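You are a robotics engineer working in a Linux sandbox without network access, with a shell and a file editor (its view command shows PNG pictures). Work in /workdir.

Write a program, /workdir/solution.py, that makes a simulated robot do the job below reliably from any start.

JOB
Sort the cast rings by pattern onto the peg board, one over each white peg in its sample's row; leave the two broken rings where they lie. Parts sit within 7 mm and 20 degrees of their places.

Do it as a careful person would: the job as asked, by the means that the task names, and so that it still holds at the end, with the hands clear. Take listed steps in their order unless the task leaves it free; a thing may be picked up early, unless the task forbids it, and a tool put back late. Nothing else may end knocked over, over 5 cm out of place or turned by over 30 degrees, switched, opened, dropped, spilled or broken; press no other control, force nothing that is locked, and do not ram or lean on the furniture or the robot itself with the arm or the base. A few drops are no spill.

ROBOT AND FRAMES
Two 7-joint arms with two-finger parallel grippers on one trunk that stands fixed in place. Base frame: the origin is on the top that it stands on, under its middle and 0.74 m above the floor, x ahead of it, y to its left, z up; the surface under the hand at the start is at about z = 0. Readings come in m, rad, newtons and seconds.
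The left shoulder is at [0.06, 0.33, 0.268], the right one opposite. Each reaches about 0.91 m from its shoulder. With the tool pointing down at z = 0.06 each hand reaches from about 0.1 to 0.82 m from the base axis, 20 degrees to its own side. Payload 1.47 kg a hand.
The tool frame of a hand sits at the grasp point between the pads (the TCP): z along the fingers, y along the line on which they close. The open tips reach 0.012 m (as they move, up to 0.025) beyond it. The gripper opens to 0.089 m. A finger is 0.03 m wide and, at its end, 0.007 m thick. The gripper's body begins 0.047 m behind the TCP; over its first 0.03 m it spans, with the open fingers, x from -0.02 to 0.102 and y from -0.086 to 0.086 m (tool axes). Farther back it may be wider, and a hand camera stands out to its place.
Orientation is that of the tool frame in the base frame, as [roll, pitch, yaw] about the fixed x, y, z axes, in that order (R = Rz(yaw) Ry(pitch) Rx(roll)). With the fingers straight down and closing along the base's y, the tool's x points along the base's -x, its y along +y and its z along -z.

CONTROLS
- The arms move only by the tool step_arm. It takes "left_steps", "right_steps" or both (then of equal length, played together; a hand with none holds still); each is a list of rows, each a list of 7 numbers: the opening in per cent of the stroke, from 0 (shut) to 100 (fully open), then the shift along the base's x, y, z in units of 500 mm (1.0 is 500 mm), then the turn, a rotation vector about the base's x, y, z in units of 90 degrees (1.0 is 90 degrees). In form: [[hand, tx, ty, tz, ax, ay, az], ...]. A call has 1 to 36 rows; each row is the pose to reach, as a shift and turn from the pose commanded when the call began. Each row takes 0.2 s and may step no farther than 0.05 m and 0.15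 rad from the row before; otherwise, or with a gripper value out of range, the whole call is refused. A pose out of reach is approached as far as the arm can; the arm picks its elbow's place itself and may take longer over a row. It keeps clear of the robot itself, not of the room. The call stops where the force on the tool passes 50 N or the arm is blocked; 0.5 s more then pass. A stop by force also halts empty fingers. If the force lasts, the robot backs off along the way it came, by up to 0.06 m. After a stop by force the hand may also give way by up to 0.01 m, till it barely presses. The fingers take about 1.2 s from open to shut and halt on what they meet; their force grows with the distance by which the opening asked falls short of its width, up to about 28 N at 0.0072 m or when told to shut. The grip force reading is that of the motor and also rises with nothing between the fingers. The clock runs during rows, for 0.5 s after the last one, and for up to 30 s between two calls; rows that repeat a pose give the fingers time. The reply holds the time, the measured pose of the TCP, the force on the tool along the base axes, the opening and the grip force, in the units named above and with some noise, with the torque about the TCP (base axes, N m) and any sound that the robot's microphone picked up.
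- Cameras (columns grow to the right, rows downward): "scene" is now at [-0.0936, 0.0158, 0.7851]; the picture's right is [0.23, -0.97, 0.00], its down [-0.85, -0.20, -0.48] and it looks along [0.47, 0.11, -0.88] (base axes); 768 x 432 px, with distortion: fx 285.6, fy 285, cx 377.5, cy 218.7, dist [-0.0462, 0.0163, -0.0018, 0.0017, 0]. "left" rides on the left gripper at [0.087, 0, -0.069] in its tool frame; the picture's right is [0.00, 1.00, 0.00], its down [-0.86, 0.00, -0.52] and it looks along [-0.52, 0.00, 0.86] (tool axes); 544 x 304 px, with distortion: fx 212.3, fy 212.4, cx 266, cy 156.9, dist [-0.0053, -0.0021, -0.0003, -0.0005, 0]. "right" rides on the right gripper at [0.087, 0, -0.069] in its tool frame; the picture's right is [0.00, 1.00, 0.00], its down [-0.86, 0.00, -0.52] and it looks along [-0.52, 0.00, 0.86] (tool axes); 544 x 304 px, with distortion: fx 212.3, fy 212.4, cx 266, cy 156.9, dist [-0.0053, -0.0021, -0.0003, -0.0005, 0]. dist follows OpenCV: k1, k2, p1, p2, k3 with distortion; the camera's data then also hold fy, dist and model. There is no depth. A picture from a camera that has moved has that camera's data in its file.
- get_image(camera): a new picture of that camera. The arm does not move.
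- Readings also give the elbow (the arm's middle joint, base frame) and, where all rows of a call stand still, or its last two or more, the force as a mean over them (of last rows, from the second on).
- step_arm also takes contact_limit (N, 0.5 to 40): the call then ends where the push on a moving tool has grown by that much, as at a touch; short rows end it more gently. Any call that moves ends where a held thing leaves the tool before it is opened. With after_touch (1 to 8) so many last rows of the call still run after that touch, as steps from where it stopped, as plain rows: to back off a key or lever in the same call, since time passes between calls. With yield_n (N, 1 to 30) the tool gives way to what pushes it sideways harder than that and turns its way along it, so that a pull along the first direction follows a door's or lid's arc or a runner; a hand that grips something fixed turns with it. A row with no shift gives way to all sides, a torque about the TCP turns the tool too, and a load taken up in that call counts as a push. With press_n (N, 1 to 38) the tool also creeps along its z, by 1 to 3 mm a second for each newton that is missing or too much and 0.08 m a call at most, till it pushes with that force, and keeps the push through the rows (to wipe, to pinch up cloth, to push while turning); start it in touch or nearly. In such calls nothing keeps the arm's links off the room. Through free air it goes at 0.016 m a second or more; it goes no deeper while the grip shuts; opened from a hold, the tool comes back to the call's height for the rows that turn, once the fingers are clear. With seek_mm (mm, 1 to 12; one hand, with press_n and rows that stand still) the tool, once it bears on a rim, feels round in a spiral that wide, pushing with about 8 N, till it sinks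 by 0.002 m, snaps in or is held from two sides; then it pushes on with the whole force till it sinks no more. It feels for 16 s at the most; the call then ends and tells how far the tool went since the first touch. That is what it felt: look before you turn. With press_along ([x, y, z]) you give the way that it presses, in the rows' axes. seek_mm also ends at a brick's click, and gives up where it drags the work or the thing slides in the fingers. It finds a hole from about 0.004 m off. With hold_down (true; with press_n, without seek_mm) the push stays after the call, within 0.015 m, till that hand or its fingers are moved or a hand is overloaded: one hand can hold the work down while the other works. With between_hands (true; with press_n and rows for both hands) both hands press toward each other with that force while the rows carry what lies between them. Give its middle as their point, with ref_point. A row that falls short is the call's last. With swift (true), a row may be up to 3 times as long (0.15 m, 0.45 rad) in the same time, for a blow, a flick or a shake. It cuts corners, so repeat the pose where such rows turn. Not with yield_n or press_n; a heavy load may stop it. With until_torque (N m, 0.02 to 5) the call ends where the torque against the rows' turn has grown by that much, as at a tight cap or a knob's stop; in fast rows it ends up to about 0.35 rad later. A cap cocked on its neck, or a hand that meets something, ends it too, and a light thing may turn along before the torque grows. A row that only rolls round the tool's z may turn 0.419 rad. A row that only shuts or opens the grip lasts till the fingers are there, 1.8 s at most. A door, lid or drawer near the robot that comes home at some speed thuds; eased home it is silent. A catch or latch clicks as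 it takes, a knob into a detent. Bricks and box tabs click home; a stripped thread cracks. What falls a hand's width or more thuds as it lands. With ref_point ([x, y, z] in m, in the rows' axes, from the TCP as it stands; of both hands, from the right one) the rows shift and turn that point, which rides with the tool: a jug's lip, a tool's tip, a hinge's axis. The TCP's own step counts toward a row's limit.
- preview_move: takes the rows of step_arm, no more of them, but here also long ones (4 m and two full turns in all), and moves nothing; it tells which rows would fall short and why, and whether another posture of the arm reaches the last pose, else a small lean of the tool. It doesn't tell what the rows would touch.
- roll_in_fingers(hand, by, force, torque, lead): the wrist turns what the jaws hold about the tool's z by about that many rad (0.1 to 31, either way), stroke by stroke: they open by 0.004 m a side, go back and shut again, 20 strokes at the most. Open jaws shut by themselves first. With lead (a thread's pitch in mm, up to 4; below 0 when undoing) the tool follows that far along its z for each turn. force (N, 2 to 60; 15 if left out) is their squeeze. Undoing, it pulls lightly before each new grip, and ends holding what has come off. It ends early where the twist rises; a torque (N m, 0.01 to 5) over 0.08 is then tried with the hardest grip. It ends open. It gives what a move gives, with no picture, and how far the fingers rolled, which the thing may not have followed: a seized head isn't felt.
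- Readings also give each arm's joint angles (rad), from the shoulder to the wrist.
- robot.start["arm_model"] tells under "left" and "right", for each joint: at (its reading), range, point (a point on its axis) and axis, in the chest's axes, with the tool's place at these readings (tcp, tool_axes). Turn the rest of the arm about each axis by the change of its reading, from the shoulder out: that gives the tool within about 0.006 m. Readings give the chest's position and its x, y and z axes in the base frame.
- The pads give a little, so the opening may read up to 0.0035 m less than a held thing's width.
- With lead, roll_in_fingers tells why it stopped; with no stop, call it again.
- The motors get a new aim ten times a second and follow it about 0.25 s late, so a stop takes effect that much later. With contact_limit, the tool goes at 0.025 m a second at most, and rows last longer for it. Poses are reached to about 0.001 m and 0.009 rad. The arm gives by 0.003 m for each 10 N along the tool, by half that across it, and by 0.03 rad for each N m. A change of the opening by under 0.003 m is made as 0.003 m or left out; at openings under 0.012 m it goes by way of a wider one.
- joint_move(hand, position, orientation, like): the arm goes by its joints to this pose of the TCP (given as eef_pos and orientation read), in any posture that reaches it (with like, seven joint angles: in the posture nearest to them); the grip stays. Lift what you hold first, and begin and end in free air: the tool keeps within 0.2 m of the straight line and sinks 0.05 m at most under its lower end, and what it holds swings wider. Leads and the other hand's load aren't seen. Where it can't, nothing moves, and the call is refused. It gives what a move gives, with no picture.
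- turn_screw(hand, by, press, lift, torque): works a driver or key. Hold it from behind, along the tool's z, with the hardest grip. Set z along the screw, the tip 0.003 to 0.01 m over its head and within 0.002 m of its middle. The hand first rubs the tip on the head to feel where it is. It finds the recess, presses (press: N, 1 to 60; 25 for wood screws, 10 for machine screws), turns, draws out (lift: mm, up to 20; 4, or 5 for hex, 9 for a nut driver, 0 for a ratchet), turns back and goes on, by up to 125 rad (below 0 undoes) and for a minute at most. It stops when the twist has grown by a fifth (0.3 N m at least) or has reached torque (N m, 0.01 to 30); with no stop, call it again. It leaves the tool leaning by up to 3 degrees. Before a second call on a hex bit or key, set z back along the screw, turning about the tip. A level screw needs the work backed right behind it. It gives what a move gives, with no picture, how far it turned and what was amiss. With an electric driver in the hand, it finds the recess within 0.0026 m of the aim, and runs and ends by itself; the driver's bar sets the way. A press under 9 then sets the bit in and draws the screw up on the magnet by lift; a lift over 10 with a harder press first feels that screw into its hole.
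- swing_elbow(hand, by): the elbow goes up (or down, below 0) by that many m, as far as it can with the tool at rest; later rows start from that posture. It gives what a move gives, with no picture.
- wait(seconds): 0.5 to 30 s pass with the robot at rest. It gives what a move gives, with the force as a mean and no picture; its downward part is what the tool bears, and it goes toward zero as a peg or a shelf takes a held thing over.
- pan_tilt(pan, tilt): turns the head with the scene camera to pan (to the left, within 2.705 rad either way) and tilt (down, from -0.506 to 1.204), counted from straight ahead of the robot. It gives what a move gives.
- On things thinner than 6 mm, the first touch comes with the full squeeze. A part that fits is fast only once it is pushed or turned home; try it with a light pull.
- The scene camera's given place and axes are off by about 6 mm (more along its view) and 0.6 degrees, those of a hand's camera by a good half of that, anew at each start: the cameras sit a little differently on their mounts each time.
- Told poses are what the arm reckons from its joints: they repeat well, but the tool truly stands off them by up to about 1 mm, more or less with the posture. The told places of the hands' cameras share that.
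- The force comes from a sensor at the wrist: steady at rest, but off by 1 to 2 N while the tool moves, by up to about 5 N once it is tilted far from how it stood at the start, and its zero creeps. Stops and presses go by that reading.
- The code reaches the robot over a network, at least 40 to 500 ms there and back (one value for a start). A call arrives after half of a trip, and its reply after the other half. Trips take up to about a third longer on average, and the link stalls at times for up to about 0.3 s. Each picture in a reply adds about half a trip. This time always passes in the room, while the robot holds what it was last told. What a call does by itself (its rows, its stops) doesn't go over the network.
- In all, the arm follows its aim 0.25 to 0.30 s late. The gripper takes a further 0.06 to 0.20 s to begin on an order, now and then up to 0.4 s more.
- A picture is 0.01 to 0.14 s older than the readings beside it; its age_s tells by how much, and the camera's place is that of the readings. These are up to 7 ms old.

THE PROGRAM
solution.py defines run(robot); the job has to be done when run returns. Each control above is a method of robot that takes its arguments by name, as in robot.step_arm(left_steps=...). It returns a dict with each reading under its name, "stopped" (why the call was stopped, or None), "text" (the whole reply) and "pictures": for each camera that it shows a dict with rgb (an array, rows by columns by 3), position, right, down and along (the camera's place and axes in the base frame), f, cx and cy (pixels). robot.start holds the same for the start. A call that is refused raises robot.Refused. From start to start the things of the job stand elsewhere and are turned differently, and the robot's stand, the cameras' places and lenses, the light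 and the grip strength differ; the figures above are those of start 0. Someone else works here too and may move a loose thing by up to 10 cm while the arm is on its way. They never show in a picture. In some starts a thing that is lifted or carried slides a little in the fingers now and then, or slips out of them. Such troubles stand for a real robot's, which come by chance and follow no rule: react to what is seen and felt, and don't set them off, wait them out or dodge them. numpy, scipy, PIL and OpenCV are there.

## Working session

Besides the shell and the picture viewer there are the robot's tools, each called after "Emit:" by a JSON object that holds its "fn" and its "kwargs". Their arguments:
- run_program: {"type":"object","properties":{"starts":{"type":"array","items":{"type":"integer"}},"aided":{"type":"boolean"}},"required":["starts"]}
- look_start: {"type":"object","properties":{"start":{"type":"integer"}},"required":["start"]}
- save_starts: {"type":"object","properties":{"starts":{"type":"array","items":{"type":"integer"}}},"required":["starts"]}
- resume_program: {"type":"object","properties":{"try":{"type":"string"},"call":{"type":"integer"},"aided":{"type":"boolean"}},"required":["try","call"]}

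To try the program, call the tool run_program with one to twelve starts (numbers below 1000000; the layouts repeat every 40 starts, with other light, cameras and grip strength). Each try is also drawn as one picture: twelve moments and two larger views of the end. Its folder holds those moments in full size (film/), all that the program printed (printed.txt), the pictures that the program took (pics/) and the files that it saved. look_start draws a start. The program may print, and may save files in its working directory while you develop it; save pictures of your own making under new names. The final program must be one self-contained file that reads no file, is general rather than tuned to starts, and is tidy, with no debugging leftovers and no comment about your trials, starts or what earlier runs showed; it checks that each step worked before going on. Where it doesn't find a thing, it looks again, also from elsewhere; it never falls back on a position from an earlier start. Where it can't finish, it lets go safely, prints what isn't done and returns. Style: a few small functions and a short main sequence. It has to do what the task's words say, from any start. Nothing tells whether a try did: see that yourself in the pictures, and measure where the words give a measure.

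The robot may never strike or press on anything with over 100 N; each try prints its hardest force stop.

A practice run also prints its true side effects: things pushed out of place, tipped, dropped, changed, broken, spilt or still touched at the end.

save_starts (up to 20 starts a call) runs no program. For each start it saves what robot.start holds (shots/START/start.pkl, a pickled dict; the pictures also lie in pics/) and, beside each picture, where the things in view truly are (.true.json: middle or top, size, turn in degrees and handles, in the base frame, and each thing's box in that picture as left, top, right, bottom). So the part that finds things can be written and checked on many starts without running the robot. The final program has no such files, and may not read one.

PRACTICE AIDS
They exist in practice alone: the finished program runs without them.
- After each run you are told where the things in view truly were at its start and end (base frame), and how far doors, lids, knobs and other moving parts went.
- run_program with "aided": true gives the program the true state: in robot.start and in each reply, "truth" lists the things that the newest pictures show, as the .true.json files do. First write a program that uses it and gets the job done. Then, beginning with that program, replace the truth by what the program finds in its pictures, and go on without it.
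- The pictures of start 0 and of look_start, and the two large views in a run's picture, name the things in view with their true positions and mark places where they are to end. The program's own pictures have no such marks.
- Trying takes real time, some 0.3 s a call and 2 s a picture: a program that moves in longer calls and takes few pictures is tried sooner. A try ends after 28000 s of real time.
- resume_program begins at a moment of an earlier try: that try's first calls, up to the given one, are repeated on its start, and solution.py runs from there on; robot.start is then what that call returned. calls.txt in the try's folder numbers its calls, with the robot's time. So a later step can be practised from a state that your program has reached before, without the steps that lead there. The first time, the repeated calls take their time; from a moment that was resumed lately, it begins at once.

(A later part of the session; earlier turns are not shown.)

```bash
cd /workdir && ls src dev && wc -l src/*.py && cat src/*.py | head -700
```

```text
dev:
a.py
aims.py
b.py
build.sh
c.py
cal0r.npy
cls.py
collect1.py
collect2.py
data.py
ds.py
ed.py
exp.py
f.py
geo.py
head.py
head2.py
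head3.py
heads.py
kin.py
learn.py
lib.py
m.py
main1.py
prelude.py
sim.py
track.py
track2.py
v1.png
v2.png
v3.png

src:
10_head.py
20_view.py
30_rings.py
40_arm.py
50_world.py
60_job.py
   72 src/10_head.py
  256 src/20_view.py
   86 src/30_rings.py
  210 src/40_arm.py
  204 src/50_world.py
  269 src/60_job.py
 1097 total
"""Sort the cast rings by pattern onto the peg board.

Lengths are in metres and angles in radians, in the base frame, unless a name says mm.
A tool pose is (position, rotation matrix); its heading is where the camera side points.
"""
import contextlib
import functools
import itertools
from dataclasses import dataclass

import cv2
import numpy as np
from scipy import ndimage
from scipy.linalg import block_diag
from scipy.optimize import least_squares, linear_sum_assignment
from scipy.sparse.csgraph import dijkstra
from scipy.spatial.distance import cdist
from scipy.spatial.transform import Rotation

UP = np.array([0.0, 0.0, 1.0])

# The board, in its own axes: x away from the robot, y towards the samples.
KINDS = ("band", "signet", "ribbed", "oval")        # its rows from far to near, as on the card
PEGS = np.array([[(0.048 * (1.5 - row), 0.043 * (2 - col)) for col in range(5)] for row in range(4)])
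SAMPLES = PEGS[:, 0] + (0, 0.045)
BOARD_MIDDLE, BOARD_HALF = np.array([0, 0.042]), np.array([0.101, 0.153])
BOARD_TOP, PEG_HEIGHT, PEG_RADIUS = 0.014, 0.018, 0.007

HOVER = 0.047                                       # height of the fingertips over the top between moves

# The hand, in tool axes.
TIP = 0.025                                         # reach of the nearly shut fingers
CAMERA = np.array([0.087, 0.0, -0.069])
CAMERA_AXES = np.array([[0, 1, 0], [-0.856, 0, -0.517], [-0.517, 0, 0.856]])
WIDE, OPEN, LOOSE, SHUT = 100, 40, 33, 0            # openings in per cent


class Trouble(Exception):
    """A step did not work out."""


class NoWay(Trouble):
    """The hand cannot be brought to a pose."""


def turn(angle):
    return Rotation.from_rotvec(np.multiply.outer(angle, UP)).as_matrix()


def wrap(angle):
    return (angle + np.pi) % (2 * np.pi) - np.pi


def pointing(heading, lean=0.0):
    """The tool pointing down; a positive lean lowers the camera side."""
    heading, lean = np.broadcast_arrays(heading, lean)
    return Rotation.from_euler("xyz", np.stack([np.full(lean.shape, np.pi), lean, heading], -1)).as_matrix()


def lattice(xs, ys, z):
    x, y = np.meshgrid(xs, ys, indexing="ij")
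    return np.stack([x, y, np.full(x.shape, z)], -1)


def square(reach, step):
    return lattice(*[np.arange(-reach, reach + step / 2, step)] * 2, 0)


def disc(radius):
    return cv2.getStructuringElement(cv2.MORPH_ELLIPSE, (2 * radius + 1,) * 2)


# ---------------------------------------------------------------- pictures

class View:
    """A picture with its camera; mount (shift, turn) corrects the camera's given place."""

    def __init__(self, picture, mount=np.zeros(6), hand=True):
        self.picture, self.hand = picture, hand
        self.rgb = picture["rgb"].astype(np.float32)
        self.red = self.rgb[..., 0].copy()
        self.usable = np.ones(self.rgb.shape[:2], np.float32)
        if hand:
            self.usable[int(picture["cy"]) + 15:] = 0     # the fingers fill the lower part
        self.remount(mount)

    def remount(self, mount):
        axes = np.array([self.picture[k] for k in ("right", "down", "along")])
        self.place = self.picture["position"] + mount[:3] @ axes
        self.axes = Rotation.from_rotvec(mount[3:]).as_matrix() @ axes
        return self

    def project(self, points):
        p = self.picture
        k1, k2, p1, p2, _ = p["dist"]
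        local = (points - self.place) @ self.axes.T
        x, y = (np.clip(local[..., i] / np.maximum(local[..., 2], 1e-3), -2, 2) for i in (0, 1))
        r2 = x * x + y * y
        gain = 1 + k1 * r2 + k2 * r2 * r2 + 2 * p1 * y + 2 * p2 * x
        return np.stack([p["f"] * (x * gain + p2 * r2) + p["cx"], p["fy"] * (y * gain + p1 * r2) + p["cy"]], -1)

    def sample(self, image, points):
        """The image's values where these points appear; 0 outside the picture."""
        pixels = self.project(points).astype(np.float32).reshape(-1, 2)
        padded = np.pad(pixels, ((0, 1024 - len(pixels) % 1024), (0, 0))).reshape(-1, 1024, 2)
        values = cv2.remap(image, padded, None, cv2.INTER_LINEAR).reshape(-1, *image.shape[2:])
        return values[:len(pixels)].reshape(points.shape[:-1] + image.shape[2:])

    def sees(self, points):
        return self.sample(self.usable, points) > 0.99

    def covers(self, spots, reach):
        """Whether each spot shows with room around it, from no more than this tangent off the vertical."""
        corners = spots + square(0.02, 0.04).reshape(4, 1, 3)
        return self.sees(corners).all(0) & (np.linalg.norm((spots - self.place)[:, :2], axis=1) < reach * self.place[2])

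    def green(self):
        """1 where the picture shows the green top."""
        r, g, b = cv2.split(cv2.GaussianBlur(self.rgb, (0, 0), 0.8) + 2)
        return ((g > 1.45 * r) & (g > 1.02 * b)).astype(np.float32)


def blobs(mask, points):
    """Middle and extents (short, long) of each patch of a mask laid over a lattice of points."""
    step = np.linalg.norm(points[0, 0] - points[0, 1])
    labels, _ = ndimage.label(mask, np.ones((3, 3)))
    for number, box in enumerate(ndimage.find_objects(labels), 1):
        inside = labels[box] == number
        sides = cv2.minAreaRect(np.argwhere(inside))[1]
        yield points[box][inside].mean(0), (np.sort(sides) + 1) * step


def climb(score, start, steps, rounds=8):
    """The best value of a score near a start, and where it is, by ever finer steps."""
    moves = np.array(list(itertools.product(*[(-s, 0, s) if s else (0,) for s in steps])))
    for k in range(rounds):
        tries = start + moves * 0.7 ** k
        values = score(tries)
        start = tries[values.argmax()]
    return values.max(), start


# ---------------------------------------------------------------- the board

@dataclass
class Board:
    pose: np.ndarray                                # x, y, turn

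    def at(self, spots, height=0.0):
        spots = np.asarray(spots, float)
        flat = spots @ turn(self.pose[2])[:2, :2].T + self.pose[:2]
        return np.concatenate([flat, np.full(flat.shape[:-1] + (1,), BOARD_TOP + height)], -1)

    def outside(self, points):
        """How far points lie beyond the board's edge; below 0 over the board."""
        local = (points[..., :2] - self.pose[:2]) @ turn(self.pose[2])[:2, :2]
        return (np.abs(local - BOARD_MIDDLE) - BOARD_HALF).max(-1)


def spot_board(view):
    """The board's rough place, from its red samples and white pegs in the scene picture."""
    points = lattice(np.arange(0.1, 0.7, 0.002), np.arange(-0.45, 0.45, 0.002), BOARD_TOP + 0.01)
    r, g, b = cv2.split(view.sample(view.rgb, points))
    red = np.clip((r - np.maximum(g, b)) / (r + 20), 0, None)
    dots = ndimage.gaussian_filter(red, 2)
    peaks = points[(dots == ndimage.maximum_filter(dots, 11)) & (dots > 0.15)][:, :2]
    best = None
    for far, near in itertools.permutations(peaks, 2):
        angle = np.arctan2(*(far - near)[::-1])
        if abs(np.linalg.norm(far - near) - 0.144) > 0.012 or abs(angle) > np.pi / 3:
            continue
        board = Board(np.array([*(far + near) / 2 - turn(angle)[:2, :2] @ SAMPLES.mean(0), angle]))
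        misfit = cdist(board.at(SAMPLES)[:, :2], peaks).min(1).max()
        pegs, gaps = (view.sample(view.rgb[..., 0], board.at(PEGS - shift, 0.01)).mean() for shift in (0, (0, 0.02)))
        if misfit < 0.008 and (best is None or pegs / gaps > best[0]):
            best = pegs / gaps, board
    return best[1] if best and best[0] > 1.1 else None


def peg_marks(view, board):
    """The pixel at the middle of each peg (row, column) that shows near its expected place."""
    marks = {}
    for row, col in np.ndindex(PEGS.shape[:2]):
        points = square(0.024, 0.0004) + board.at(PEGS[row, col], 0.0085)
        patch = view.sample(view.rgb[..., 0], points)
        dark, light = np.percentile(patch, (25, 95))
        if light < 1.4 * dark:
            continue
        solid = cv2.morphologyEx((patch > dark + 0.3 * (light - dark)).astype(np.uint8), cv2.MORPH_OPEN, disc(9))
        for middle, (short, long) in blobs(solid, points):
            around = square(0.011, 0.022) + middle
            if 0.012 < short < 0.019 and long < 0.034 and view.sees(around).all() \
                    and np.linalg.norm(middle - points[60, 60]) < 0.012:
                marks[row, col] = view.project(middle)
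    return marks


MOUNT_PLAY = np.repeat([0.01, 0.015], 3)            # a mount error that weighs as much as a pixel


def fit_board(views, board, mount, calibrate):
    """Refine the board's place on its pegs and, if asked, the camera's mount along with it."""
    shifts = square(0.027, 0.003).reshape(-1, 3)
    tops = board.at(PEGS.reshape(-1, 2), 0.0085) + shifts[:, None]
    white = sum(view.sample(cv2.GaussianBlur(view.rgb.min(2), (0, 0), 3) * view.usable, tops).sum(1) for view in views)
    board = Board(board.pose + shifts[white.argmax()])
    guess = np.concatenate([board.pose, mount if calibrate else []])
    for _ in range(2):
        marks = [peg_marks(view, board) for view in views]
        if sum(len(m) >= 6 for m in marks) < 3:
            raise Trouble("too few pegs are in sight")

        def errors(x):
            found = []
            for view, seen in zip(views, marks):
                view.remount(x[3:] if calibrate else mount)
                pixels = view.project(Board(x[:3]).at(PEGS, 0.0085))
                found += [pixels[peg] - pixel for peg, pixel in seen.items()]
            return np.append(found, x[3:] / MOUNT_PLAY[:len(x) - 3])

        guess = least_squares(errors, guess, loss="soft_l1", f_scale=0.5, x_scale=0.001).x
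        misfit, board = np.median(np.abs(errors(guess))), Board(guess[:3])
    if misfit > (1.0 if calibrate else 2.0):
        raise Trouble("the pegs do not fit the board's pattern")
    print("DBG board", board.pose, "mount", guess[3:] * 1000, "misfit", misfit, [len(m) for m in marks])
    return board, guess[3:] if calibrate else mount


# ---------------------------------------------------------------- the room

CELL = 0.005
FLOOR = lattice(np.arange(-0.2, 0.95, CELL), np.arange(-0.8, 0.8, CELL), 0.0)
LEVELS = np.arange(0, 0.4, CELL)
CARD_HALF = 0.21                                    # half the width of a card; it leans at 60 degrees
MAST = ((0, 0, 0), (0, 0, 0.07), 0.06), ((0.06, 0, 0.1), (-0.03, 0, 0.1), 0.035), ((0, 0, 0.1), (-0.1, 0, 0.7), 0.03)


def beads(start, end, radius):
    """A rod as a row of spheres (x, y, z, radius)."""
    count = int(np.linalg.norm(np.subtract(end, start)) / max(radius * 0.7, 0.006)) + 2
    return np.linspace((*start, radius), (*end, radius), count)


def fit_card(view, board):
    """Place and turn of the lower edge of the card that leans behind the board; None if it does not show."""
    slope = np.array([0.5, 0, np.sqrt(0.75)])
    edges = [((0, y, 0), slope) for y in np.linspace(-0.2, 0.2, 24)]
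    edges += [(slope * up + (0, side * CARD_HALF, 0), (0, -side, 0)) for side in (1, -1) for up in np.linspace(0.01, 0.11, 12)]
    points, inward = map(np.array, zip(*edges))

    def contrast(poses):
        on, off = ((points + inward * k) @ turn(-poses[:, 2]) + poses[:, None] * (1, 1, 0) + 0.002 * UP for k in (0.003, -0.003))
        on, off = view.sample(view.red, on), view.sample(view.red, off)
        return ((on - off) / (on + off + 1)).mean(1)

    tries = np.array(list(itertools.product(np.arange(0.1, 0.2, 0.004), np.arange(-0.08, 0.16, 0.006), np.arange(-0.12, 0.13, 0.02))))
    tries += board.pose * (1, 1, 0)
    score, pose = climb(contrast, tries[contrast(tries).argmax()], (0.002, 0.003, 0.01))
    print("DBG card", round(score, 2), pose)
    return pose if score > 0.25 else None


class Room:
    """The walls, the leaning cards and whatever else covers the green top, first from the scene camera."""

    def __init__(self, views, board):
        self.free, self.seen = board.outside(FLOOR) < 0.02, np.zeros(FLOOR.shape[:2], bool)
        self.cards = np.zeros((0, 3), int)
        for view in views:
            self.add(view)
        parts, _ = ndimage.label(~self.ground() & (FLOOR[..., 0] > board.pose[0]))
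        hidden = parts == parts[-1, FLOOR.shape[1] // 2]
        depth, card = hidden * np.cumsum(hidden, 0) * CELL, fit_card(views[-1], board)
        if card is not None:
            x, y, _ = np.moveaxis((FLOOR - card * (1, 1, 0)) @ turn(card[2]), -1, 0)
            depth = np.where(np.abs(y) < CARD_HALF + 0.08, (x + 0.008) * (np.abs(y) < CARD_HALF + 0.006), depth)
        height = np.minimum(0.01 + depth * np.sqrt(3), 0.27) * (depth > 0) * (FLOOR[..., 0] < board.pose[0] + 0.4)
        self.cards = np.argwhere(LEVELS < height[..., None])
        for view in views:
            self.add(view)
        self.measure()

    def add(self, view):
        """Whatever lies in front of the green top is free, as is ground with only small things on it."""
        green = view.green() * view.usable
        free = cv2.morphologyEx((view.sample(green, FLOOR) > 0.5).astype(np.uint8), cv2.MORPH_OPEN, disc(1))
        free = cv2.morphologyEx(free, cv2.MORPH_CLOSE, np.ones((9, 9)))
        self.free |= cv2.erode(free, disc(1 if view.hand else 3)) > 0
        self.seen |= view.sees(FLOOR)
        top = cv2.erode(ndimage.binary_fill_holes(green).astype(np.float32), disc(4), borderValue=0)
        self.cards = self.cards[view.sample(top, self.cards * CELL + FLOOR[0, 0]) < 0.99]

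    def ground(self):
        return ndimage.binary_closing(self.free, np.ones((7, 7)))

    def measure(self):
        free, x, y = self.ground(), FLOOR[..., 0], FLOOR[..., 1]
        back, left = x[free.sum(1) >= 6, 0].max(), y[0, free[x[:, 0] > 0.1].sum(0) >= 6].max()
        solid = (~free & self.seen & (x > 0.2))[..., None] & (LEVELS < 0.055)
        solid[tuple(self.cards.T)] = True
        solid[y > left] = False
        solid[(x > back) | (y > left + 0.012)] = True     # the side wall stands off the top's edge
        print("DBG walls", round(back, 3), round(left, 3), len(self.cards))
        self.distances = ndimage.distance_transform_edt(~solid, CELL).astype(np.float32) - CELL / 2

    def gaps(self, points):
        cells = np.moveaxis((points - FLOOR[0, 0]) / CELL, -1, 0)
        return ndimage.map_coordinates(self.distances, cells, order=1, mode="nearest")


def find_specks(view, board):
    """Places of ring-sized shiny things on the green top."""
    points = lattice(np.arange(-0.05, 0.8, 0.001), np.arange(-0.6, 0.6, 0.001), 0.005)
    green, (r, g, _) = view.green(), cv2.split(cv2.GaussianBlur(view.rgb, (0, 0), 0.7))
    if green.mean() < 0.02:
< truncated lines 364-484 >
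..."""
    half = np.vstack([beads(*rod) for rod in HAND_RODS])
    half[:, 1:3] += np.outer(np.clip(half[:, 2] / 0.04 + 1.5, 0, 1), (0.028, -0.012)) * (opening - OPEN) / (WIDE - OPEN)
    return np.vstack([half, half * (1, -1, 1, 1)])


class Arm:
    """One arm with its elbow kept upright: kinematics, clearance and moves."""

    def __init__(self, robot, side, world):
        self.robot, self.side, self.world = robot, side, world
        self.mirror = -1 if side == "left" else 1
        self.mount, self.offset = np.zeros(6), np.zeros(3)  # errors of its camera, and of the board's pose as it sees it
        self.opening = 100
        model = robot.start["arm_model"][side]
        self.limits = np.array(model["range"])
        self.pivots = np.array(model["point"]) + robot.start["chest position"]
        self.axles = np.array(model["axis"]) / np.linalg.norm(model["axis"], axis=1, keepdims=True)
        turns, shifts = (m[0] for m in self.links(-np.array([model["at"]])))
        self.pivots = np.einsum("lij,lj->li", turns, self.pivots) + shifts
        self.axles = np.einsum("lij,lj->li", turns, self.axles)
        self.tcp = turns[6] @ (np.array(model["tcp"]) + robot.start["chest position"]) + shifts[6]
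        self.tool = turns[6] @ np.array(model["tool_axes"]).T
        self.base = self.pivots[0] * (1, 1, 0)
        flip = np.array([1, self.mirror, 1])
        rods = [(link, beads(self.pivots[0] + a * flip, self.pivots[0] + b * flip, r)) for link, a, b, r in ARM_RODS]
        self.bead_link = np.concatenate([[link] * len(b) for link, b in rods] + [[6] * len(hand_beads(OPEN))])
        self.beads = {opening: np.vstack([b for _, b in rods] + [hand_beads(opening) @ block_diag(self.tool.T, 1) + (*self.tcp, 0)])
                      for opening in (LOOSE, OPEN, WIDE)}
        self.rest = self.base + (0.32, 0, 0.2), pointing(self.mirror * -2.0)
        self.rest_posture = self.solve(self.rest[0][None], self.rest[1][None])[0][0]
        self.note(robot.start, settled=False)

    def links(self, postures):
        """Each link's turn and shift away from the upright posture."""
        rotation, shift, turns, shifts = np.eye(3), np.zeros(3), [], []
        for pivot, axle, angles in zip(self.pivots, self.axles, postures.T):
            step = Rotation.from_rotvec(angles[:, None] * axle).as_matrix()
            shift = shift + (rotation @ (pivot - step @ pivot)[..., None])[..., 0]
            rotation = rotation @ step
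            turns.append(rotation)
            shifts.append(shift)
        return np.stack(turns, 1), np.stack(shifts, 1)

    def pose_of(self, posture):
        turns, shifts = self.links(posture[None])
        return turns[0, 6] @ self.tcp + shifts[0, 6], turns[0, 6] @ self.tool

    def solve(self, positions, rotations):
        """Postures for these tool poses, and which of them are in reach."""
        wrist = positions - 0.2 * rotations[:, :, 2] - self.base
        bearing = np.arctan2(wrist[:, 1], wrist[:, 0])
        postures = np.tile([0, 0, 0, 2.4, 0, 0.8, 0], (len(positions), 1))
        postures[:, 0] = self.mirror * bearing
        postures[:, 6] = self.mirror * wrap(bearing - np.arctan2(rotations[:, 1, 0], rotations[:, 0, 0]))
        moving = [0, 1, 3, 4, 5, 6]
        for _ in range(10):
            turns, shifts = self.links(postures)
            tcp = turns[:, 6] @ self.tcp + shifts[:, 6]
            twist = Rotation.from_matrix(rotations @ (turns[:, 6] @ self.tool).transpose(0, 2, 1)).as_rotvec()
            error = np.hstack([positions - tcp, twist])
            axles = np.einsum("nlij,lj->nli", turns, self.axles)
            levers = tcp[:, None] - np.einsum("nlij,lj->nli", turns, self.pivots) - shifts
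            slopes = np.concatenate([np.cross(axles, levers), axles], 2)[:, moving]
            step = np.linalg.solve(slopes @ slopes.transpose(0, 2, 1) + 1e-6 * np.eye(6), slopes @ error[..., None])[..., 0]
            postures[:, moving] += step / np.maximum(1, np.abs(step).max(1, keepdims=True) / 0.5)
        postures[:, 6] = wrap(postures[:, 6])
        within = ((postures > self.limits[:, 0] + 0.08) & (postures < self.limits[:, 1] - 0.08)).all(1)
        return postures, within & (np.abs(error).max(1) < 1e-3) & (postures[:, 5] > 0.2)

    def spheres(self, postures, opening=OPEN):
        """The middles, in each posture, and the radii of the spheres that wrap the arm."""
        turns, shifts = (m[:, self.bead_link] for m in self.links(postures))
        return np.einsum("nbij,bj->nbi", turns, self.beads[opening][:, :3]) + shifts, self.beads[opening][:, 3]

    def clearance(self, postures, ring=None, opening=OPEN):
        """The least gap, in each posture, to the room, the robot itself and the rings."""
        middles, radii = self.spheres(postures, opening)
        outer, inner = self.bead_link >= 5, self.bead_link <= 1
        gaps = self.world.gaps(middles[:, ~inner], self, ring) - radii[~inner]
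        walls = self.world.room.gaps(middles[:, inner]) - radii[inner]
        own = np.linalg.norm(middles[:, outer, None] - middles[:, None, inner], axis=3) - radii[outer, None] - radii[inner]
        return np.min([gaps.min(1), walls.min(1), own.min((1, 2)) - 0.015], 0)

    def feasible(self, positions, rotations, ring=None, opening=OPEN):
        postures, good = self.solve(positions, rotations)
        if good.any():
            good[good] = self.clearance(postures[good], ring, opening) > 0
        return postures, good

    def route(self, start, goal):
        """The shortest chain of clear straight joint moves between two postures, or None."""
        hubs = [(self.base + turn(self.mirror * a) @ (0.32, 0, 0.13), pointing(self.mirror * a)) for a in (0, 0.5, 1)]
        spots = hubs + [(p + shift, r) for p, r in map(self.pose_of, (start, goal))
                        for shift in (0.02 * UP, 0.07 * UP, (hubs[1][0] - p) / 2)]
        stops, good = self.solve(*map(np.array, zip(*spots)))
        stops = [start, goal] + [np.append(stop[:6], end[6]) for stop in stops[good] for end in (start, goal)]
        lengths = cdist(stops, stops, "chebyshev") + cdist(np.array(stops)[:, :6], np.array(stops)[:, :6]) + 0.5
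        least, clear = min(0.009, *self.clearance(np.array([start, goal]))) - 0.003, set()
        while True:
            before, chain = dijkstra(lengths, indices=1, return_predecessors=True)[1], [0]
            while chain[-1] > 1 or len(chain) == 1:
                chain.append(before[chain[-1]])
            if chain[-1] < 0:
                return None
            for a, b in set(zip(chain, chain[1:])) - clear:
                way = np.linspace(stops[a], stops[b], int(np.abs(stops[b] - stops[a]).max() / 0.03) + 3)
                if self.clearance(way).min() <= least:
                    lengths[a, b] = lengths[b, a] = np.inf
                    break
                clear.add((a, b))
            else:
                return [stops[i] for i in chain[1:]]

    def note(self, reply, settled=True):
        self.measured = np.array(reply[f"{self.side}_eef_pos"])
        self.posture = np.array(reply[f"{self.side}_joint angles"])
        self.width = reply[f"{self.side}_grip_width"]
        if not settled:
            self.position = self.measured
            self.rotation = Rotation.from_euler("xyz", reply[f"{self.side}_orientation"]).as_matrix()

    def swing(self, posture, pose=None, splits=1):
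        """One straight joint move; in halves where the robot refuses it whole."""
        position, rotation = pose or self.pose_of(posture)
        try:
            reply = self.robot.joint_move(hand=self.side, position=position.tolist(), like=posture.tolist(),
                                          orientation=Rotation.from_matrix(rotation).as_euler("xyz").tolist())
        except self.robot.Refused as refusal:
            print("DBG refused", self.side, self.posture, posture, position, refusal)
            if not splits:
                raise NoWay(f"a move was refused: {refusal}") from None
            self.swing((self.posture + posture) / 2, None, splits - 1)
            return self.swing(posture, pose, splits - 1)
        self.position, self.rotation = position, rotation
        self.note(reply, settled=not reply["stopped"])
        if np.abs(self.posture - posture).max() > 0.15: print("DBG posture off", self.posture, posture)
        if reply["stopped"]:
            print("DBG swing stop", self.measured, self.width)
            raise Trouble(reply["stopped"])

    def travel(self, position, rotation):
        """Go to a pose through free air, with the other arm at its rest."""
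        other = self.world.other(self)
        if np.linalg.norm(other.position - other.rest[0]) > 0.01:
            other.travel(*other.rest)
        if np.allclose(self.position, position) and np.allclose(self.rotation, rotation):
            return
        goal, good = self.feasible(position[None], rotation[None])
        way = self.route(self.posture, goal[0]) if good[0] else None
        if way is None:
            raise NoWay("there is no clear way")
        for posture in way[:-1]:
            self.swing(posture)
        self.swing(goal[0], (position, rotation))

    def rows(self, position, rotation, stride):
        shift = position - self.position
        twist = Rotation.from_matrix(rotation @ self.rotation.T).as_rotvec()
        count = int(np.clip(max(np.linalg.norm(shift) / stride, np.linalg.norm(twist) / 0.1), 0, 35)) + 1
        rows = [[self.opening, *shift / 0.5 * k, *twist / (np.pi / 2) * k] for k in np.linspace(0, 1, count + 1)[1:]]
        return {f"{self.side}_steps": np.array(rows).tolist()}

    def slide(self, position, rotation=None, touch=None):
        """Go straight to a pose; with touch (N), stop at a contact and tell whether there was one."""
        rotation = self.rotation if rotation is None else rotation
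        guard = {"contact_limit": touch} if touch else {}
        reply = self.robot.step_arm(**self.rows(position, rotation, 0.003 if touch else 0.02), **guard)
        self.position, self.rotation = position, rotation
        short = np.linalg.norm(reply[f"{self.side}_eef_pos"] - position) > 0.004
        self.note(reply, settled=not (reply["stopped"] or short))
        if reply["stopped"]: print("DBG stop", reply["stopped"][:90], self.measured, self.width)
        touched = bool(touch) and "force on the tool" in (reply["stopped"] or "")
        if (reply["stopped"] or short) and not touched:
            raise Trouble(reply["stopped"] or "the hand fell short")
        return touched

    def grip(self, opening):
        self.opening = opening
        self.note(self.robot.step_arm(**{f"{self.side}_steps": [[opening, 0, 0, 0, 0, 0, 0]] * 2}))

    def holding(self):
        return self.opening == SHUT and 0.017 < self.width < 0.029

    def look(self, pose):
        self.travel(*pose)
        return View(self.robot.get_image(camera=self.side)["pictures"][self.side], self.mount)


# ---------------------------------------------------------------- the workplace

class World:
    """What is known of the room, the board and the rings, and the two arms that work there."""

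    def __init__(self, robot):
        self.robot = robot
        self.room = self.board = self.scene_error = None
        self.rings, self.setbacks = [], []
        self.arms = [Arm(robot, side, self) for side in ("left", "right")]

    def gaps(self, points, arm, ring=None):
        """Distance from each point to all but this arm: at work on a ring, or else well above rings and pegs."""
        low, high = (0, BOARD_TOP) if ring else (0.02, BOARD_TOP + PEG_HEIGHT + 0.005)
        beside = self.board.outside(points) - (0.002 if ring else 0.008)
        gaps = np.min([self.room.gaps(points), points[..., 2] - low, np.maximum(beside, points[..., 2] - high)], 0)
        other = self.other(arm)
        middles, radii = other.spheres(other.rest_posture[None])
        spheres = [np.column_stack([middles[0], radii + 0.02])] + [beads(*rod) for rod in MAST]
        spheres += [np.linspace((*a.base[:2], 0.057, 0.0855), (*a.base[:2], 0.2, 0.0855), 8) for a in self.arms]
        if ring:
            spheres += [(*peg, PEG_RADIUS + 0.001) for peg in self.board.at(np.vstack([*PEGS, SAMPLES]), 0.011)]
            spheres += [(*near.place + 0.007 * UP, 0.0135) for near in self.rings if near is not ring and not near.peg]
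        spheres = np.vstack(spheres)
        return np.minimum(gaps, (cdist(points.reshape(-1, 3), spheres[:, :3]) - spheres[:, 3]).min(1).reshape(gaps.shape))

    def other(self, arm):
        return self.arms[arm is self.arms[0]]

    def arms_for(self, place):
        return sorted(self.arms, key=lambda arm: np.linalg.norm(arm.base - place))


def vantages(world, place, distance, sides, avoid):
    """Arms and tool poses that show a place from above, one for each side (a tangent), the handiest first."""
    scales = (1, 1.25, 0.6 if distance > 0.2 else 1.6)
    stances = (0, -0.2), (-0.3, -0.2), (-0.3, -0.5), (0.3, -0.2), (0.5, -0.15)      # lean, and tangent from the fingers
    heading, scale, lean, slant = np.array([(h, scale, *stance) for h in np.arange(0, 6.2, np.pi / 8)
                                            for scale in scales for stance in stances]).T
    rotations = pointing(heading, lean)
    for arm in world.arms_for(place):
        cost, poses = 4 * np.abs(np.log(scale)) + 2 * np.abs(lean) + np.abs(lean - slant - 0.2), []
        if avoid is not None:
            cost += 2 * np.cos(heading - avoid) ** 2
        for side in sides:
            sight = (rotations @ (0, side, 1) + rotations[..., 0] * slant[:, None]) * (distance * scale[:, None])
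            poses.append(place - sight - rotations @ CAMERA)
            postures, good = arm.feasible(poses[-1], rotations)
            good &= world.gaps(place - sight * np.linspace(0.3, 1, 8)[:, None, None], arm).min(0) > 0.008
            cost += np.where(good, 0.2 * np.abs(postures - arm.posture).max(1), np.inf)
        for best in np.argsort(cost)[:min(4, np.isfinite(cost).sum())]:
            yield arm, [(positions[best], rotations[best]) for positions in poses]


def look_at(world, place, distance, sides=(0.0,), avoid=None):
    """Pictures of a place from about this distance; none where no camera gets there."""
    for arm, poses in vantages(world, place, distance, sides, avoid):
        with contextlib.suppress(NoWay):
            return [arm.look(pose) for pose in poses]
    return []


def sight_board(world):
    """With the arms at rest, find the board roughly; also gives the scene picture."""
    for pan in (0.0, 0.3, -0.3):
        world.robot.pan_tilt(pan=pan, tilt=1.1)
        view = View(world.robot.get_image(camera="scene")["pictures"]["scene"], hand=False)
        board = spot_board(view)
        if board:
            return board, view
    raise Trouble("the board is not in sight")


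def board_views(arm):
    """Pictures of the pegs from several sides."""
    board, views = arm.world.board, []
```

```bash
cd /workdir && sed -n 232,256p src/20_view.py; cat src/30_rings.py; sed -n 1,40p src/40_arm.py
```

```text
        self.distances = ndimage.distance_transform_edt(~solid, CELL).astype(np.float32) - CELL / 2

    def gaps(self, points):
        cells = np.moveaxis((points - FLOOR[0, 0]) / CELL, -1, 0)
        return ndimage.map_coordinates(self.distances, cells, order=1, mode="nearest")


def find_specks(view, board):
    """Places of ring-sized shiny things on the green top."""
    points = lattice(np.arange(-0.05, 0.8, 0.001), np.arange(-0.6, 0.6, 0.001), 0.005)
    green, (r, g, _) = view.green(), cv2.split(cv2.GaussianBlur(view.rgb, (0, 0), 0.7))
    if green.mean() < 0.02:
        return []
    pale = view.sample((r - g * np.median((r / (g + 1))[green > 0])) / np.median(g[green > 0]), points)
    pale = ndimage.binary_propagation(pale > 0.4, mask=(pale > 0.15) & (board.outside(points) > 0.003))
    pale = cv2.morphologyEx(pale.astype(np.uint8), cv2.MORPH_CLOSE, disc(3))
    found = []
    for middle, (short, long) in blobs(pale, points):
        around = middle + 0.022 * np.array([turn(a)[0] for a in np.arange(0, 6.28, 0.4)])
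        if short > 0.009 and 0.017 < long < 0.045 and np.hypot(*(middle - view.place)[:2]) < 1.8 * view.place[2] \
                and view.sees((around + 2 * middle) / 3).all() and view.sample(green, around).mean() > 0.5:
            found.append(middle * (1, 1, 0))
    return found


# ---------------------------------------------------------------- the rings

# Each pattern from head to tail, in mm: outer radii and half widths.
HOLE = 9.45
SHAPES = {
    "band": ((11.7, 12.7, 11.5, 12.1, 11.5, 12.1, 11.5, 12.1, 11.5), (2.9, 2.4, 2.4, 2.4, 2.5)),
    "signet": ((12.4, 12.7, 11.9, 11.4, 11.4, 11.4, 11.4, 11.4, 11.4), (4.7, 2.1, 1.2, 1.25, 1.25)),
    "ribbed": ((12.0, 12.0, 12.2, 11.9, 11.5, 11.2, 11.2, 11.2, 11.2), (6.0, 5.6, 4.2, 2.8, 2.0, 1.85, 1.85, 1.85, 1.85)),
    "oval": ((12.5, 13.0, 12.5, 12.0, 11.9, 11.8, 11.8, 11.8, 11.8), (8.3, 7.0, 4.9, 4.25, 4.0)),
    "broken": ((11.5, 11.5, 11.4, 11.3, 11.3, 11.3, 11.3, 11.3, 11.3), (6.5, 4.4, 2.2, 2.0, 1.5))}


@dataclass(eq=False)
class Ring:
    place: np.ndarray                               # on the surface, under its middle
    head: float = 0.0                               # where its wide part points
    kind: str = None
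    peg: tuple = None
    fits: dict = None                               # likeness and pose for each pattern
    moves: int = 0                                  # how often it has been set down on the top

    def pose(self):
        return np.append(self.place, self.head)


@functools.cache
def rim_template(kind):
    """Points on and beside the bright upper rim of a ring lying with its head along x, and their shades."""
    angle, radius = (a.ravel() for a in np.meshgrid(np.radians(np.arange(-180, 180, 7.5)), np.arange(8, 16, 0.6)))
    x, y = radius * np.cos(angle), radius * np.sin(angle)
    outer, z = (np.interp(np.abs(angle), np.linspace(0, np.pi, len(table)), table) for table in SHAPES[kind])
    inside = np.minimum(radius - HOLE, outer - radius)
    near = inside > -1.5
    if kind == "signet":
        nub = np.minimum(1.6 - np.abs(y), 1.3 - np.abs(x - 13.6))
        z, inside, near = np.where(nub > inside, 1.6, z), np.maximum(inside, nub), near | (nub > -1.5)
    if kind == "broken":
        inside = np.minimum(inside, (2.4 - np.abs(angle)) * radius)
    head, *_, tail = SHAPES[kind][1]
    tilt = Rotation.from_euler("y", np.arctan((tail - head) / 22))
    points = tilt.apply(np.column_stack([x, y, z])) + (0, 0, (head + tail) / 2)
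    shades = np.clip(0.5 + inside[near] / 1.2, 0, 1)
    return points[near] / 1000, (shades - shades.mean()) / shades.std()


def likeness(views, kind, poses):
    """How well (-1 to 1) the pictures show this kind of ring at each pose (x, y, z, head)."""
    points, shades = rim_template(kind)
    points = points @ turn(-poses[:, 3]) + poses[:, None, :3]
    seen = np.array([view.sample(view.red, points) for view in views])
    shared = ((seen - seen.mean(2, keepdims=True)) / (seen.std(2, keepdims=True) + 1)).min(0)   # glints differ
    return shared @ shades / len(shades) / (shared.std(1) + 0.01)


def match(views, kind, place, reach=0.006):
    """The likeness and pose of the best fit of this kind of ring near a place."""
    score = functools.partial(likeness, views, kind)
    shifts = np.arange(-reach, reach + 1e-4, 0.0015)
    tries = np.array(list(itertools.product(shifts, shifts, [0], np.radians(np.arange(0, 360, 45))))) + (*place, 0)
    _, pose = climb(score, tries[score(tries).argmax()], (0.0007, 0.0007, 0, 0.2), 4)
    starts = pose + np.outer(np.radians(np.arange(0, 360, 45)), (0, 0, 0, 1))
    best, pose = max((climb(score, start, (0.0007, 0.0007, 0, 0.15)) for start in starts), key=lambda fit: fit[0])
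    return best, climb(lambda poses: sum(likeness([view], kind, poses) for view in views), pose, (0.0004, 0.0004, 0, 0.1))[1]


def loop_share(view, places, kind):
    """By how much more of a circle round each place on the board is bright at a ring's rim than outside it."""
    radii = np.append(np.arange(0.01, 0.0126, 0.0005), 0.018)
    circles = turn(np.radians(np.arange(0, 360, 15)))[:, None, :, 0] * radii[:, None]
    shades = view.sample(view.red, places[:, None, None] + circles + 0.002 * np.median(SHAPES[kind][1]) * UP)
    dark, light = np.percentile(view.sample(view.red, places[:, None, None] + square(0.018, 0.006)), (30, 97))
    bright = shades > dark + 0.3 * (light - dark)
    return bright[..., :-1].any(2).mean(1) - bright[..., -1].mean(1) / 2


def find_loops(view, board):
    """Places of rings on the board, other than the samples, as far as a close picture shows them."""
    spots = board.at(square(0.2, 0.002).reshape(-1, 3)[:, :2])
    spots = spots[(board.outside(spots) < -0.005) & (cdist(spots, board.at(SAMPLES)).min(1) > 0.02)]
    spots = spots[view.covers(spots, 0.45)]
    if view.place[2] > 0.22 or not len(spots):
        return []
    shares = np.max([loop_share(view, spots, kind) for kind in ("band", "oval")], 0)
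    return [spots[i] for i in np.argsort(-shares) if shares[i] > 0.85]


# ---------------------------------------------------------------- the arms

# Rods (link, from, to, radius) that wrap the right arm standing upright, measured from its shoulder.
ARM_RODS = (
    (0, (0, 0, 0), (0, 0.09, 0), 0.055),
    (1, (0, 0.09, 0), (0, 0.09, 0.08), 0.055), (1, (0, 0.09, 0.08), (0, 0, 0.18), 0.055),
    (2, (0, 0, 0.2), (0.052, 0, 0.293), 0.07), (2, (0.052, 0, 0.293), (0.052, -0.06, 0.293), 0.076),
    (3, (0.052, -0.06, 0.293), (-0.025, -0.06, 0.35), 0.07), (3, (-0.025, -0.06, 0.35), (-0.025, 0, 0.44), 0.065),
    (4, (-0.025, 0, 0.44), (-0.025, 0, 0.52), 0.056), (4, (-0.025, 0, 0.52), (-0.025, -0.055, 0.635), 0.05),
    (5, (-0.025, 0, 0.635), (-0.101, 0, 0.635), 0.055), (5, (-0.101, 0, 0.635), (-0.101, 0, 0.73), 0.052))
# Rods (from, to, radius) that wrap the half open hand, in tool axes; mirrored in y.
HAND_RODS = (
    ((0.011, 0.0215, 0.021), (-0.011, 0.0215, 0.021), 0.005), ((0.01, 0.0215, 0.013), (0.01, 0.025, -0.02), 0.007),
    ((-0.01, 0.0215, 0.013), (-0.01, 0.025, -0.02), 0.007), ((0.004, 0.0275, 0.011), (-0.004, 0.0275, 0.011), 0.005),
    ((0, 0.025, 0.006), (0, 0.027, -0.01), 0.008), ((0, 0.033, -0.028), (0, 0.06, -0.06), 0.023),
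    ((0, 0.025, -0.075), (0, 0.02, -0.1), 0.034), ((0, 0, -0.11), (0, 0, -0.15), 0.048),
    ((-0.046, 0.018, -0.1), (-0.046, 0.018, -0.15), 0.02),
    ((0.092, 0, -0.077), (0.092, 0, -0.077), 0.028), ((0.092, 0, -0.077), (0.03, 0, -0.14), 0.018))


def hand_beads(opening):
    """Spheres that wrap the hand, in tool axes."""
    half = np.vstack([beads(*rod) for rod in HAND_RODS])
    half[:, 1:3] += np.outer(np.clip(half[:, 2] / 0.04 + 1.5, 0, 1), (0.028, -0.012)) * (opening - OPEN) / (WIDE - OPEN)
    return np.vstack([half, half * (1, -1, 1, 1)])


class Arm:
    """One arm with its elbow kept upright: kinematics, clearance and moves."""

    def __init__(self, robot, side, world):
        self.robot, self.side, self.world = robot, side, world
        self.mirror = -1 if side == "left" else 1
        self.mount, self.offset = np.zeros(6), np.zeros(3)  # errors of its camera, and of the board's pose as it sees it
        self.opening = 100
        model = robot.start["arm_model"][side]
        self.limits = np.array(model["range"])
        self.pivots = np.array(model["point"]) + robot.start["chest position"]
        self.axles = np.array(model["axis"]) / np.linalg.norm(model["axis"], axis=1, keepdims=True)
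        turns, shifts = (m[0] for m in self.links(-np.array([model["at"]])))
```

```bash
cd /workdir && sed -n 70,204p src/50_world.py
```

```text
            return board, view
    raise Trouble("the board is not in sight")


def board_views(arm):
    """Pictures of the pegs from several sides."""
    board, views = arm.world.board, []
    for heading, offset in itertools.product((np.pi, arm.mirror * np.pi / 2, 0), (0.06, -0.06)):
        with contextlib.suppress(NoWay):
            views.append(arm.look((board.at((-0.02, offset), 0.13), pointing(board.pose[2] + heading))))
    return views


def prepare(world):
    """Clear the view, find the board, map the room and calibrate the hand cameras on the pegs."""
    for arm in world.arms:
        arm.grip(OPEN)
        arm.swing(arm.rest_posture, arm.rest)
    rough, scene = sight_board(world)
    scenes = [View(world.robot.start["pictures"]["scene"], hand=False), scene]
    world.board, world.room = rough, Room(scenes, rough)
    shots, poses = [], []
    for arm in world.arms:
        views = board_views(arm)
        world.board, arm.mount = fit_board(views, world.board, arm.mount, calibrate=True)
        shots, poses = shots + views, poses + [world.board.pose]
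    world.board = Board(np.mean(poses, 0))
    for arm, pose in zip(world.arms, poses):
        arm.offset = pose - world.board.pose
    world.scene_error = rough.pose - world.board.pose
    print("DBG scene error", world.scene_error)
    for view in scenes:
        view.place -= world.scene_error * (1, 1, 0)
    world.room = Room(scenes, world.board)
    return shots


def refind_board(world):
    """Measure the board anew and, if it has been moved, take the rings on its pegs along."""
    for arm in world.arms:
        arm.travel(*arm.rest)
    before, least = world.board, 0.006
    world.board = Board(sight_board(world)[0].pose - world.scene_error)
    print("DBG scene board", world.board.pose)
    arm = world.arms_for(world.board.at((0, 0)))[0]
    views = board_views(arm)
    with contextlib.suppress(Trouble):
        world.board, least = Board(fit_board(views, world.board, arm.mount, calibrate=False)[0].pose - arm.offset), 0.0015
    if np.abs(world.board.at(PEGS) - before.at(PEGS)).max() < least:
        world.board = before
    for ring in world.rings:
        if ring.peg:
            ring.place, ring.head = world.board.at(PEGS[ring.peg]), world.board.pose[2] + np.pi
    return views


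def identify(world, ring):
    """Compare a ring with each pattern from close by; forget it if none is there."""
    views, avoid, score = [], None, 0
    for _ in range(2):
        close_up = functools.partial(look_at, world, ring.place + 0.006 * UP, 0.115, avoid=avoid)
        views += close_up((-0.37, 0.37)) or close_up((0.0,)) or close_up((0.6,)) or close_up((-0.6,))
        if not views:
            break
        ring.fits = {kind: match(views, kind, ring.place) for kind in SHAPES}
        ring.kind, second = sorted(SHAPES, key=lambda kind: -ring.fits[kind][0])[:2]
        score, pose = ring.fits[ring.kind]
        print("DBG identify", ring.place, ring.kind, round(score, 2), second, round(score - ring.fits[second][0], 2), pose)
        ring.place, ring.head = pose[:3], pose[3]
        if score > 0.82 and score - ring.fits[second][0] > 0.05:
            break
        avoid = np.arctan2(views[0].axes[1, 1], views[0].axes[1, 0])
    for view in views:
        world.room.add(view)
    if score < (0.45 if ring.place[2] else 0.7):       # pegs clutter the picture of a ring on the board
        world.rings.remove(ring)


def allot(world):
    """Settle close calls between patterns by their numbers: five of each, and two broken rings."""
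    loose, slots = [ring for ring in world.rings if not ring.peg], list(KINDS) * 5 + ["broken"] * 2
    for ring in world.rings:
        if ring.peg and ring.kind in slots:
            slots.remove(ring.kind)
    scores = np.array([[ring.fits[kind][0] for kind in slots] for ring in loose]).reshape(len(loose), len(slots))
    scores[scores < np.reshape([ring.fits[ring.kind][0] for ring in loose], (-1, 1)) - 0.06] = 0
    for i, j in zip(*linear_sum_assignment(-scores)):
        if scores[i, j]:
            if slots[j] != loose[i].kind: print("DBG allot", loose[i].place, loose[i].kind, slots[j])
            pose = loose[i].fits[slots[j]][1]
            loose[i].kind, loose[i].place, loose[i].head = slots[j], pose[:3], pose[3]


def sweep(world, origin, views):
    """These pictures and then new ones, outwards from a place: of the top, of the board, and of the top again."""
    yield from views
    for on_board, distance, reach in ((False, 0.26, 1.2), (True, 0.16, 0.4), (False, 0.26, 0.5)):
        spots = lattice(np.arange(0.04, 0.72, 0.03), np.arange(-0.48, 0.52, 0.03), 0).reshape(-1, 3)
        spots = spots[np.argsort(np.linalg.norm(spots - origin, axis=1))]
        spots = spots[(world.board.outside(spots) < 0) == on_board]
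        spots = spots[world.gaps(spots + 0.08 * UP, world.arms[0]) > 0.01]
        while True:
            for view in views:
                spots = spots[~view.covers(spots, reach)]
            if not len(spots):
                break
            views, spots = look_at(world, spots[0], distance), spots[1:]
            print("DBG sweep", reach, len(spots), len(world.rings))
            yield from views


def take_stock(world, origin, views=()):
    """Search until all whole rings are known, and tell what each new one is."""
    def identify_new():
        new = [ring for ring in world.rings if ring.kind is None]
        if new:
            world.room.measure()
        for ring in sorted(new, key=lambda ring: np.arctan2(ring.place[1], ring.place[0] - 0.3)):
            identify(world, ring)
        if new:
            world.room.measure()
            allot(world)

    for view in sweep(world, origin, views):
        world.room.add(view)
        for place in find_specks(view, world.board) + find_loops(view, world.board):
            if all(np.linalg.norm((ring.place - place)[:2]) > 0.019 for ring in world.rings):
                world.rings.append(Ring(place))
        if len(world.rings) >= 22:
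            identify_new()
            if sum(ring.kind in KINDS for ring in world.rings) >= 20:
                return
    identify_new()
```

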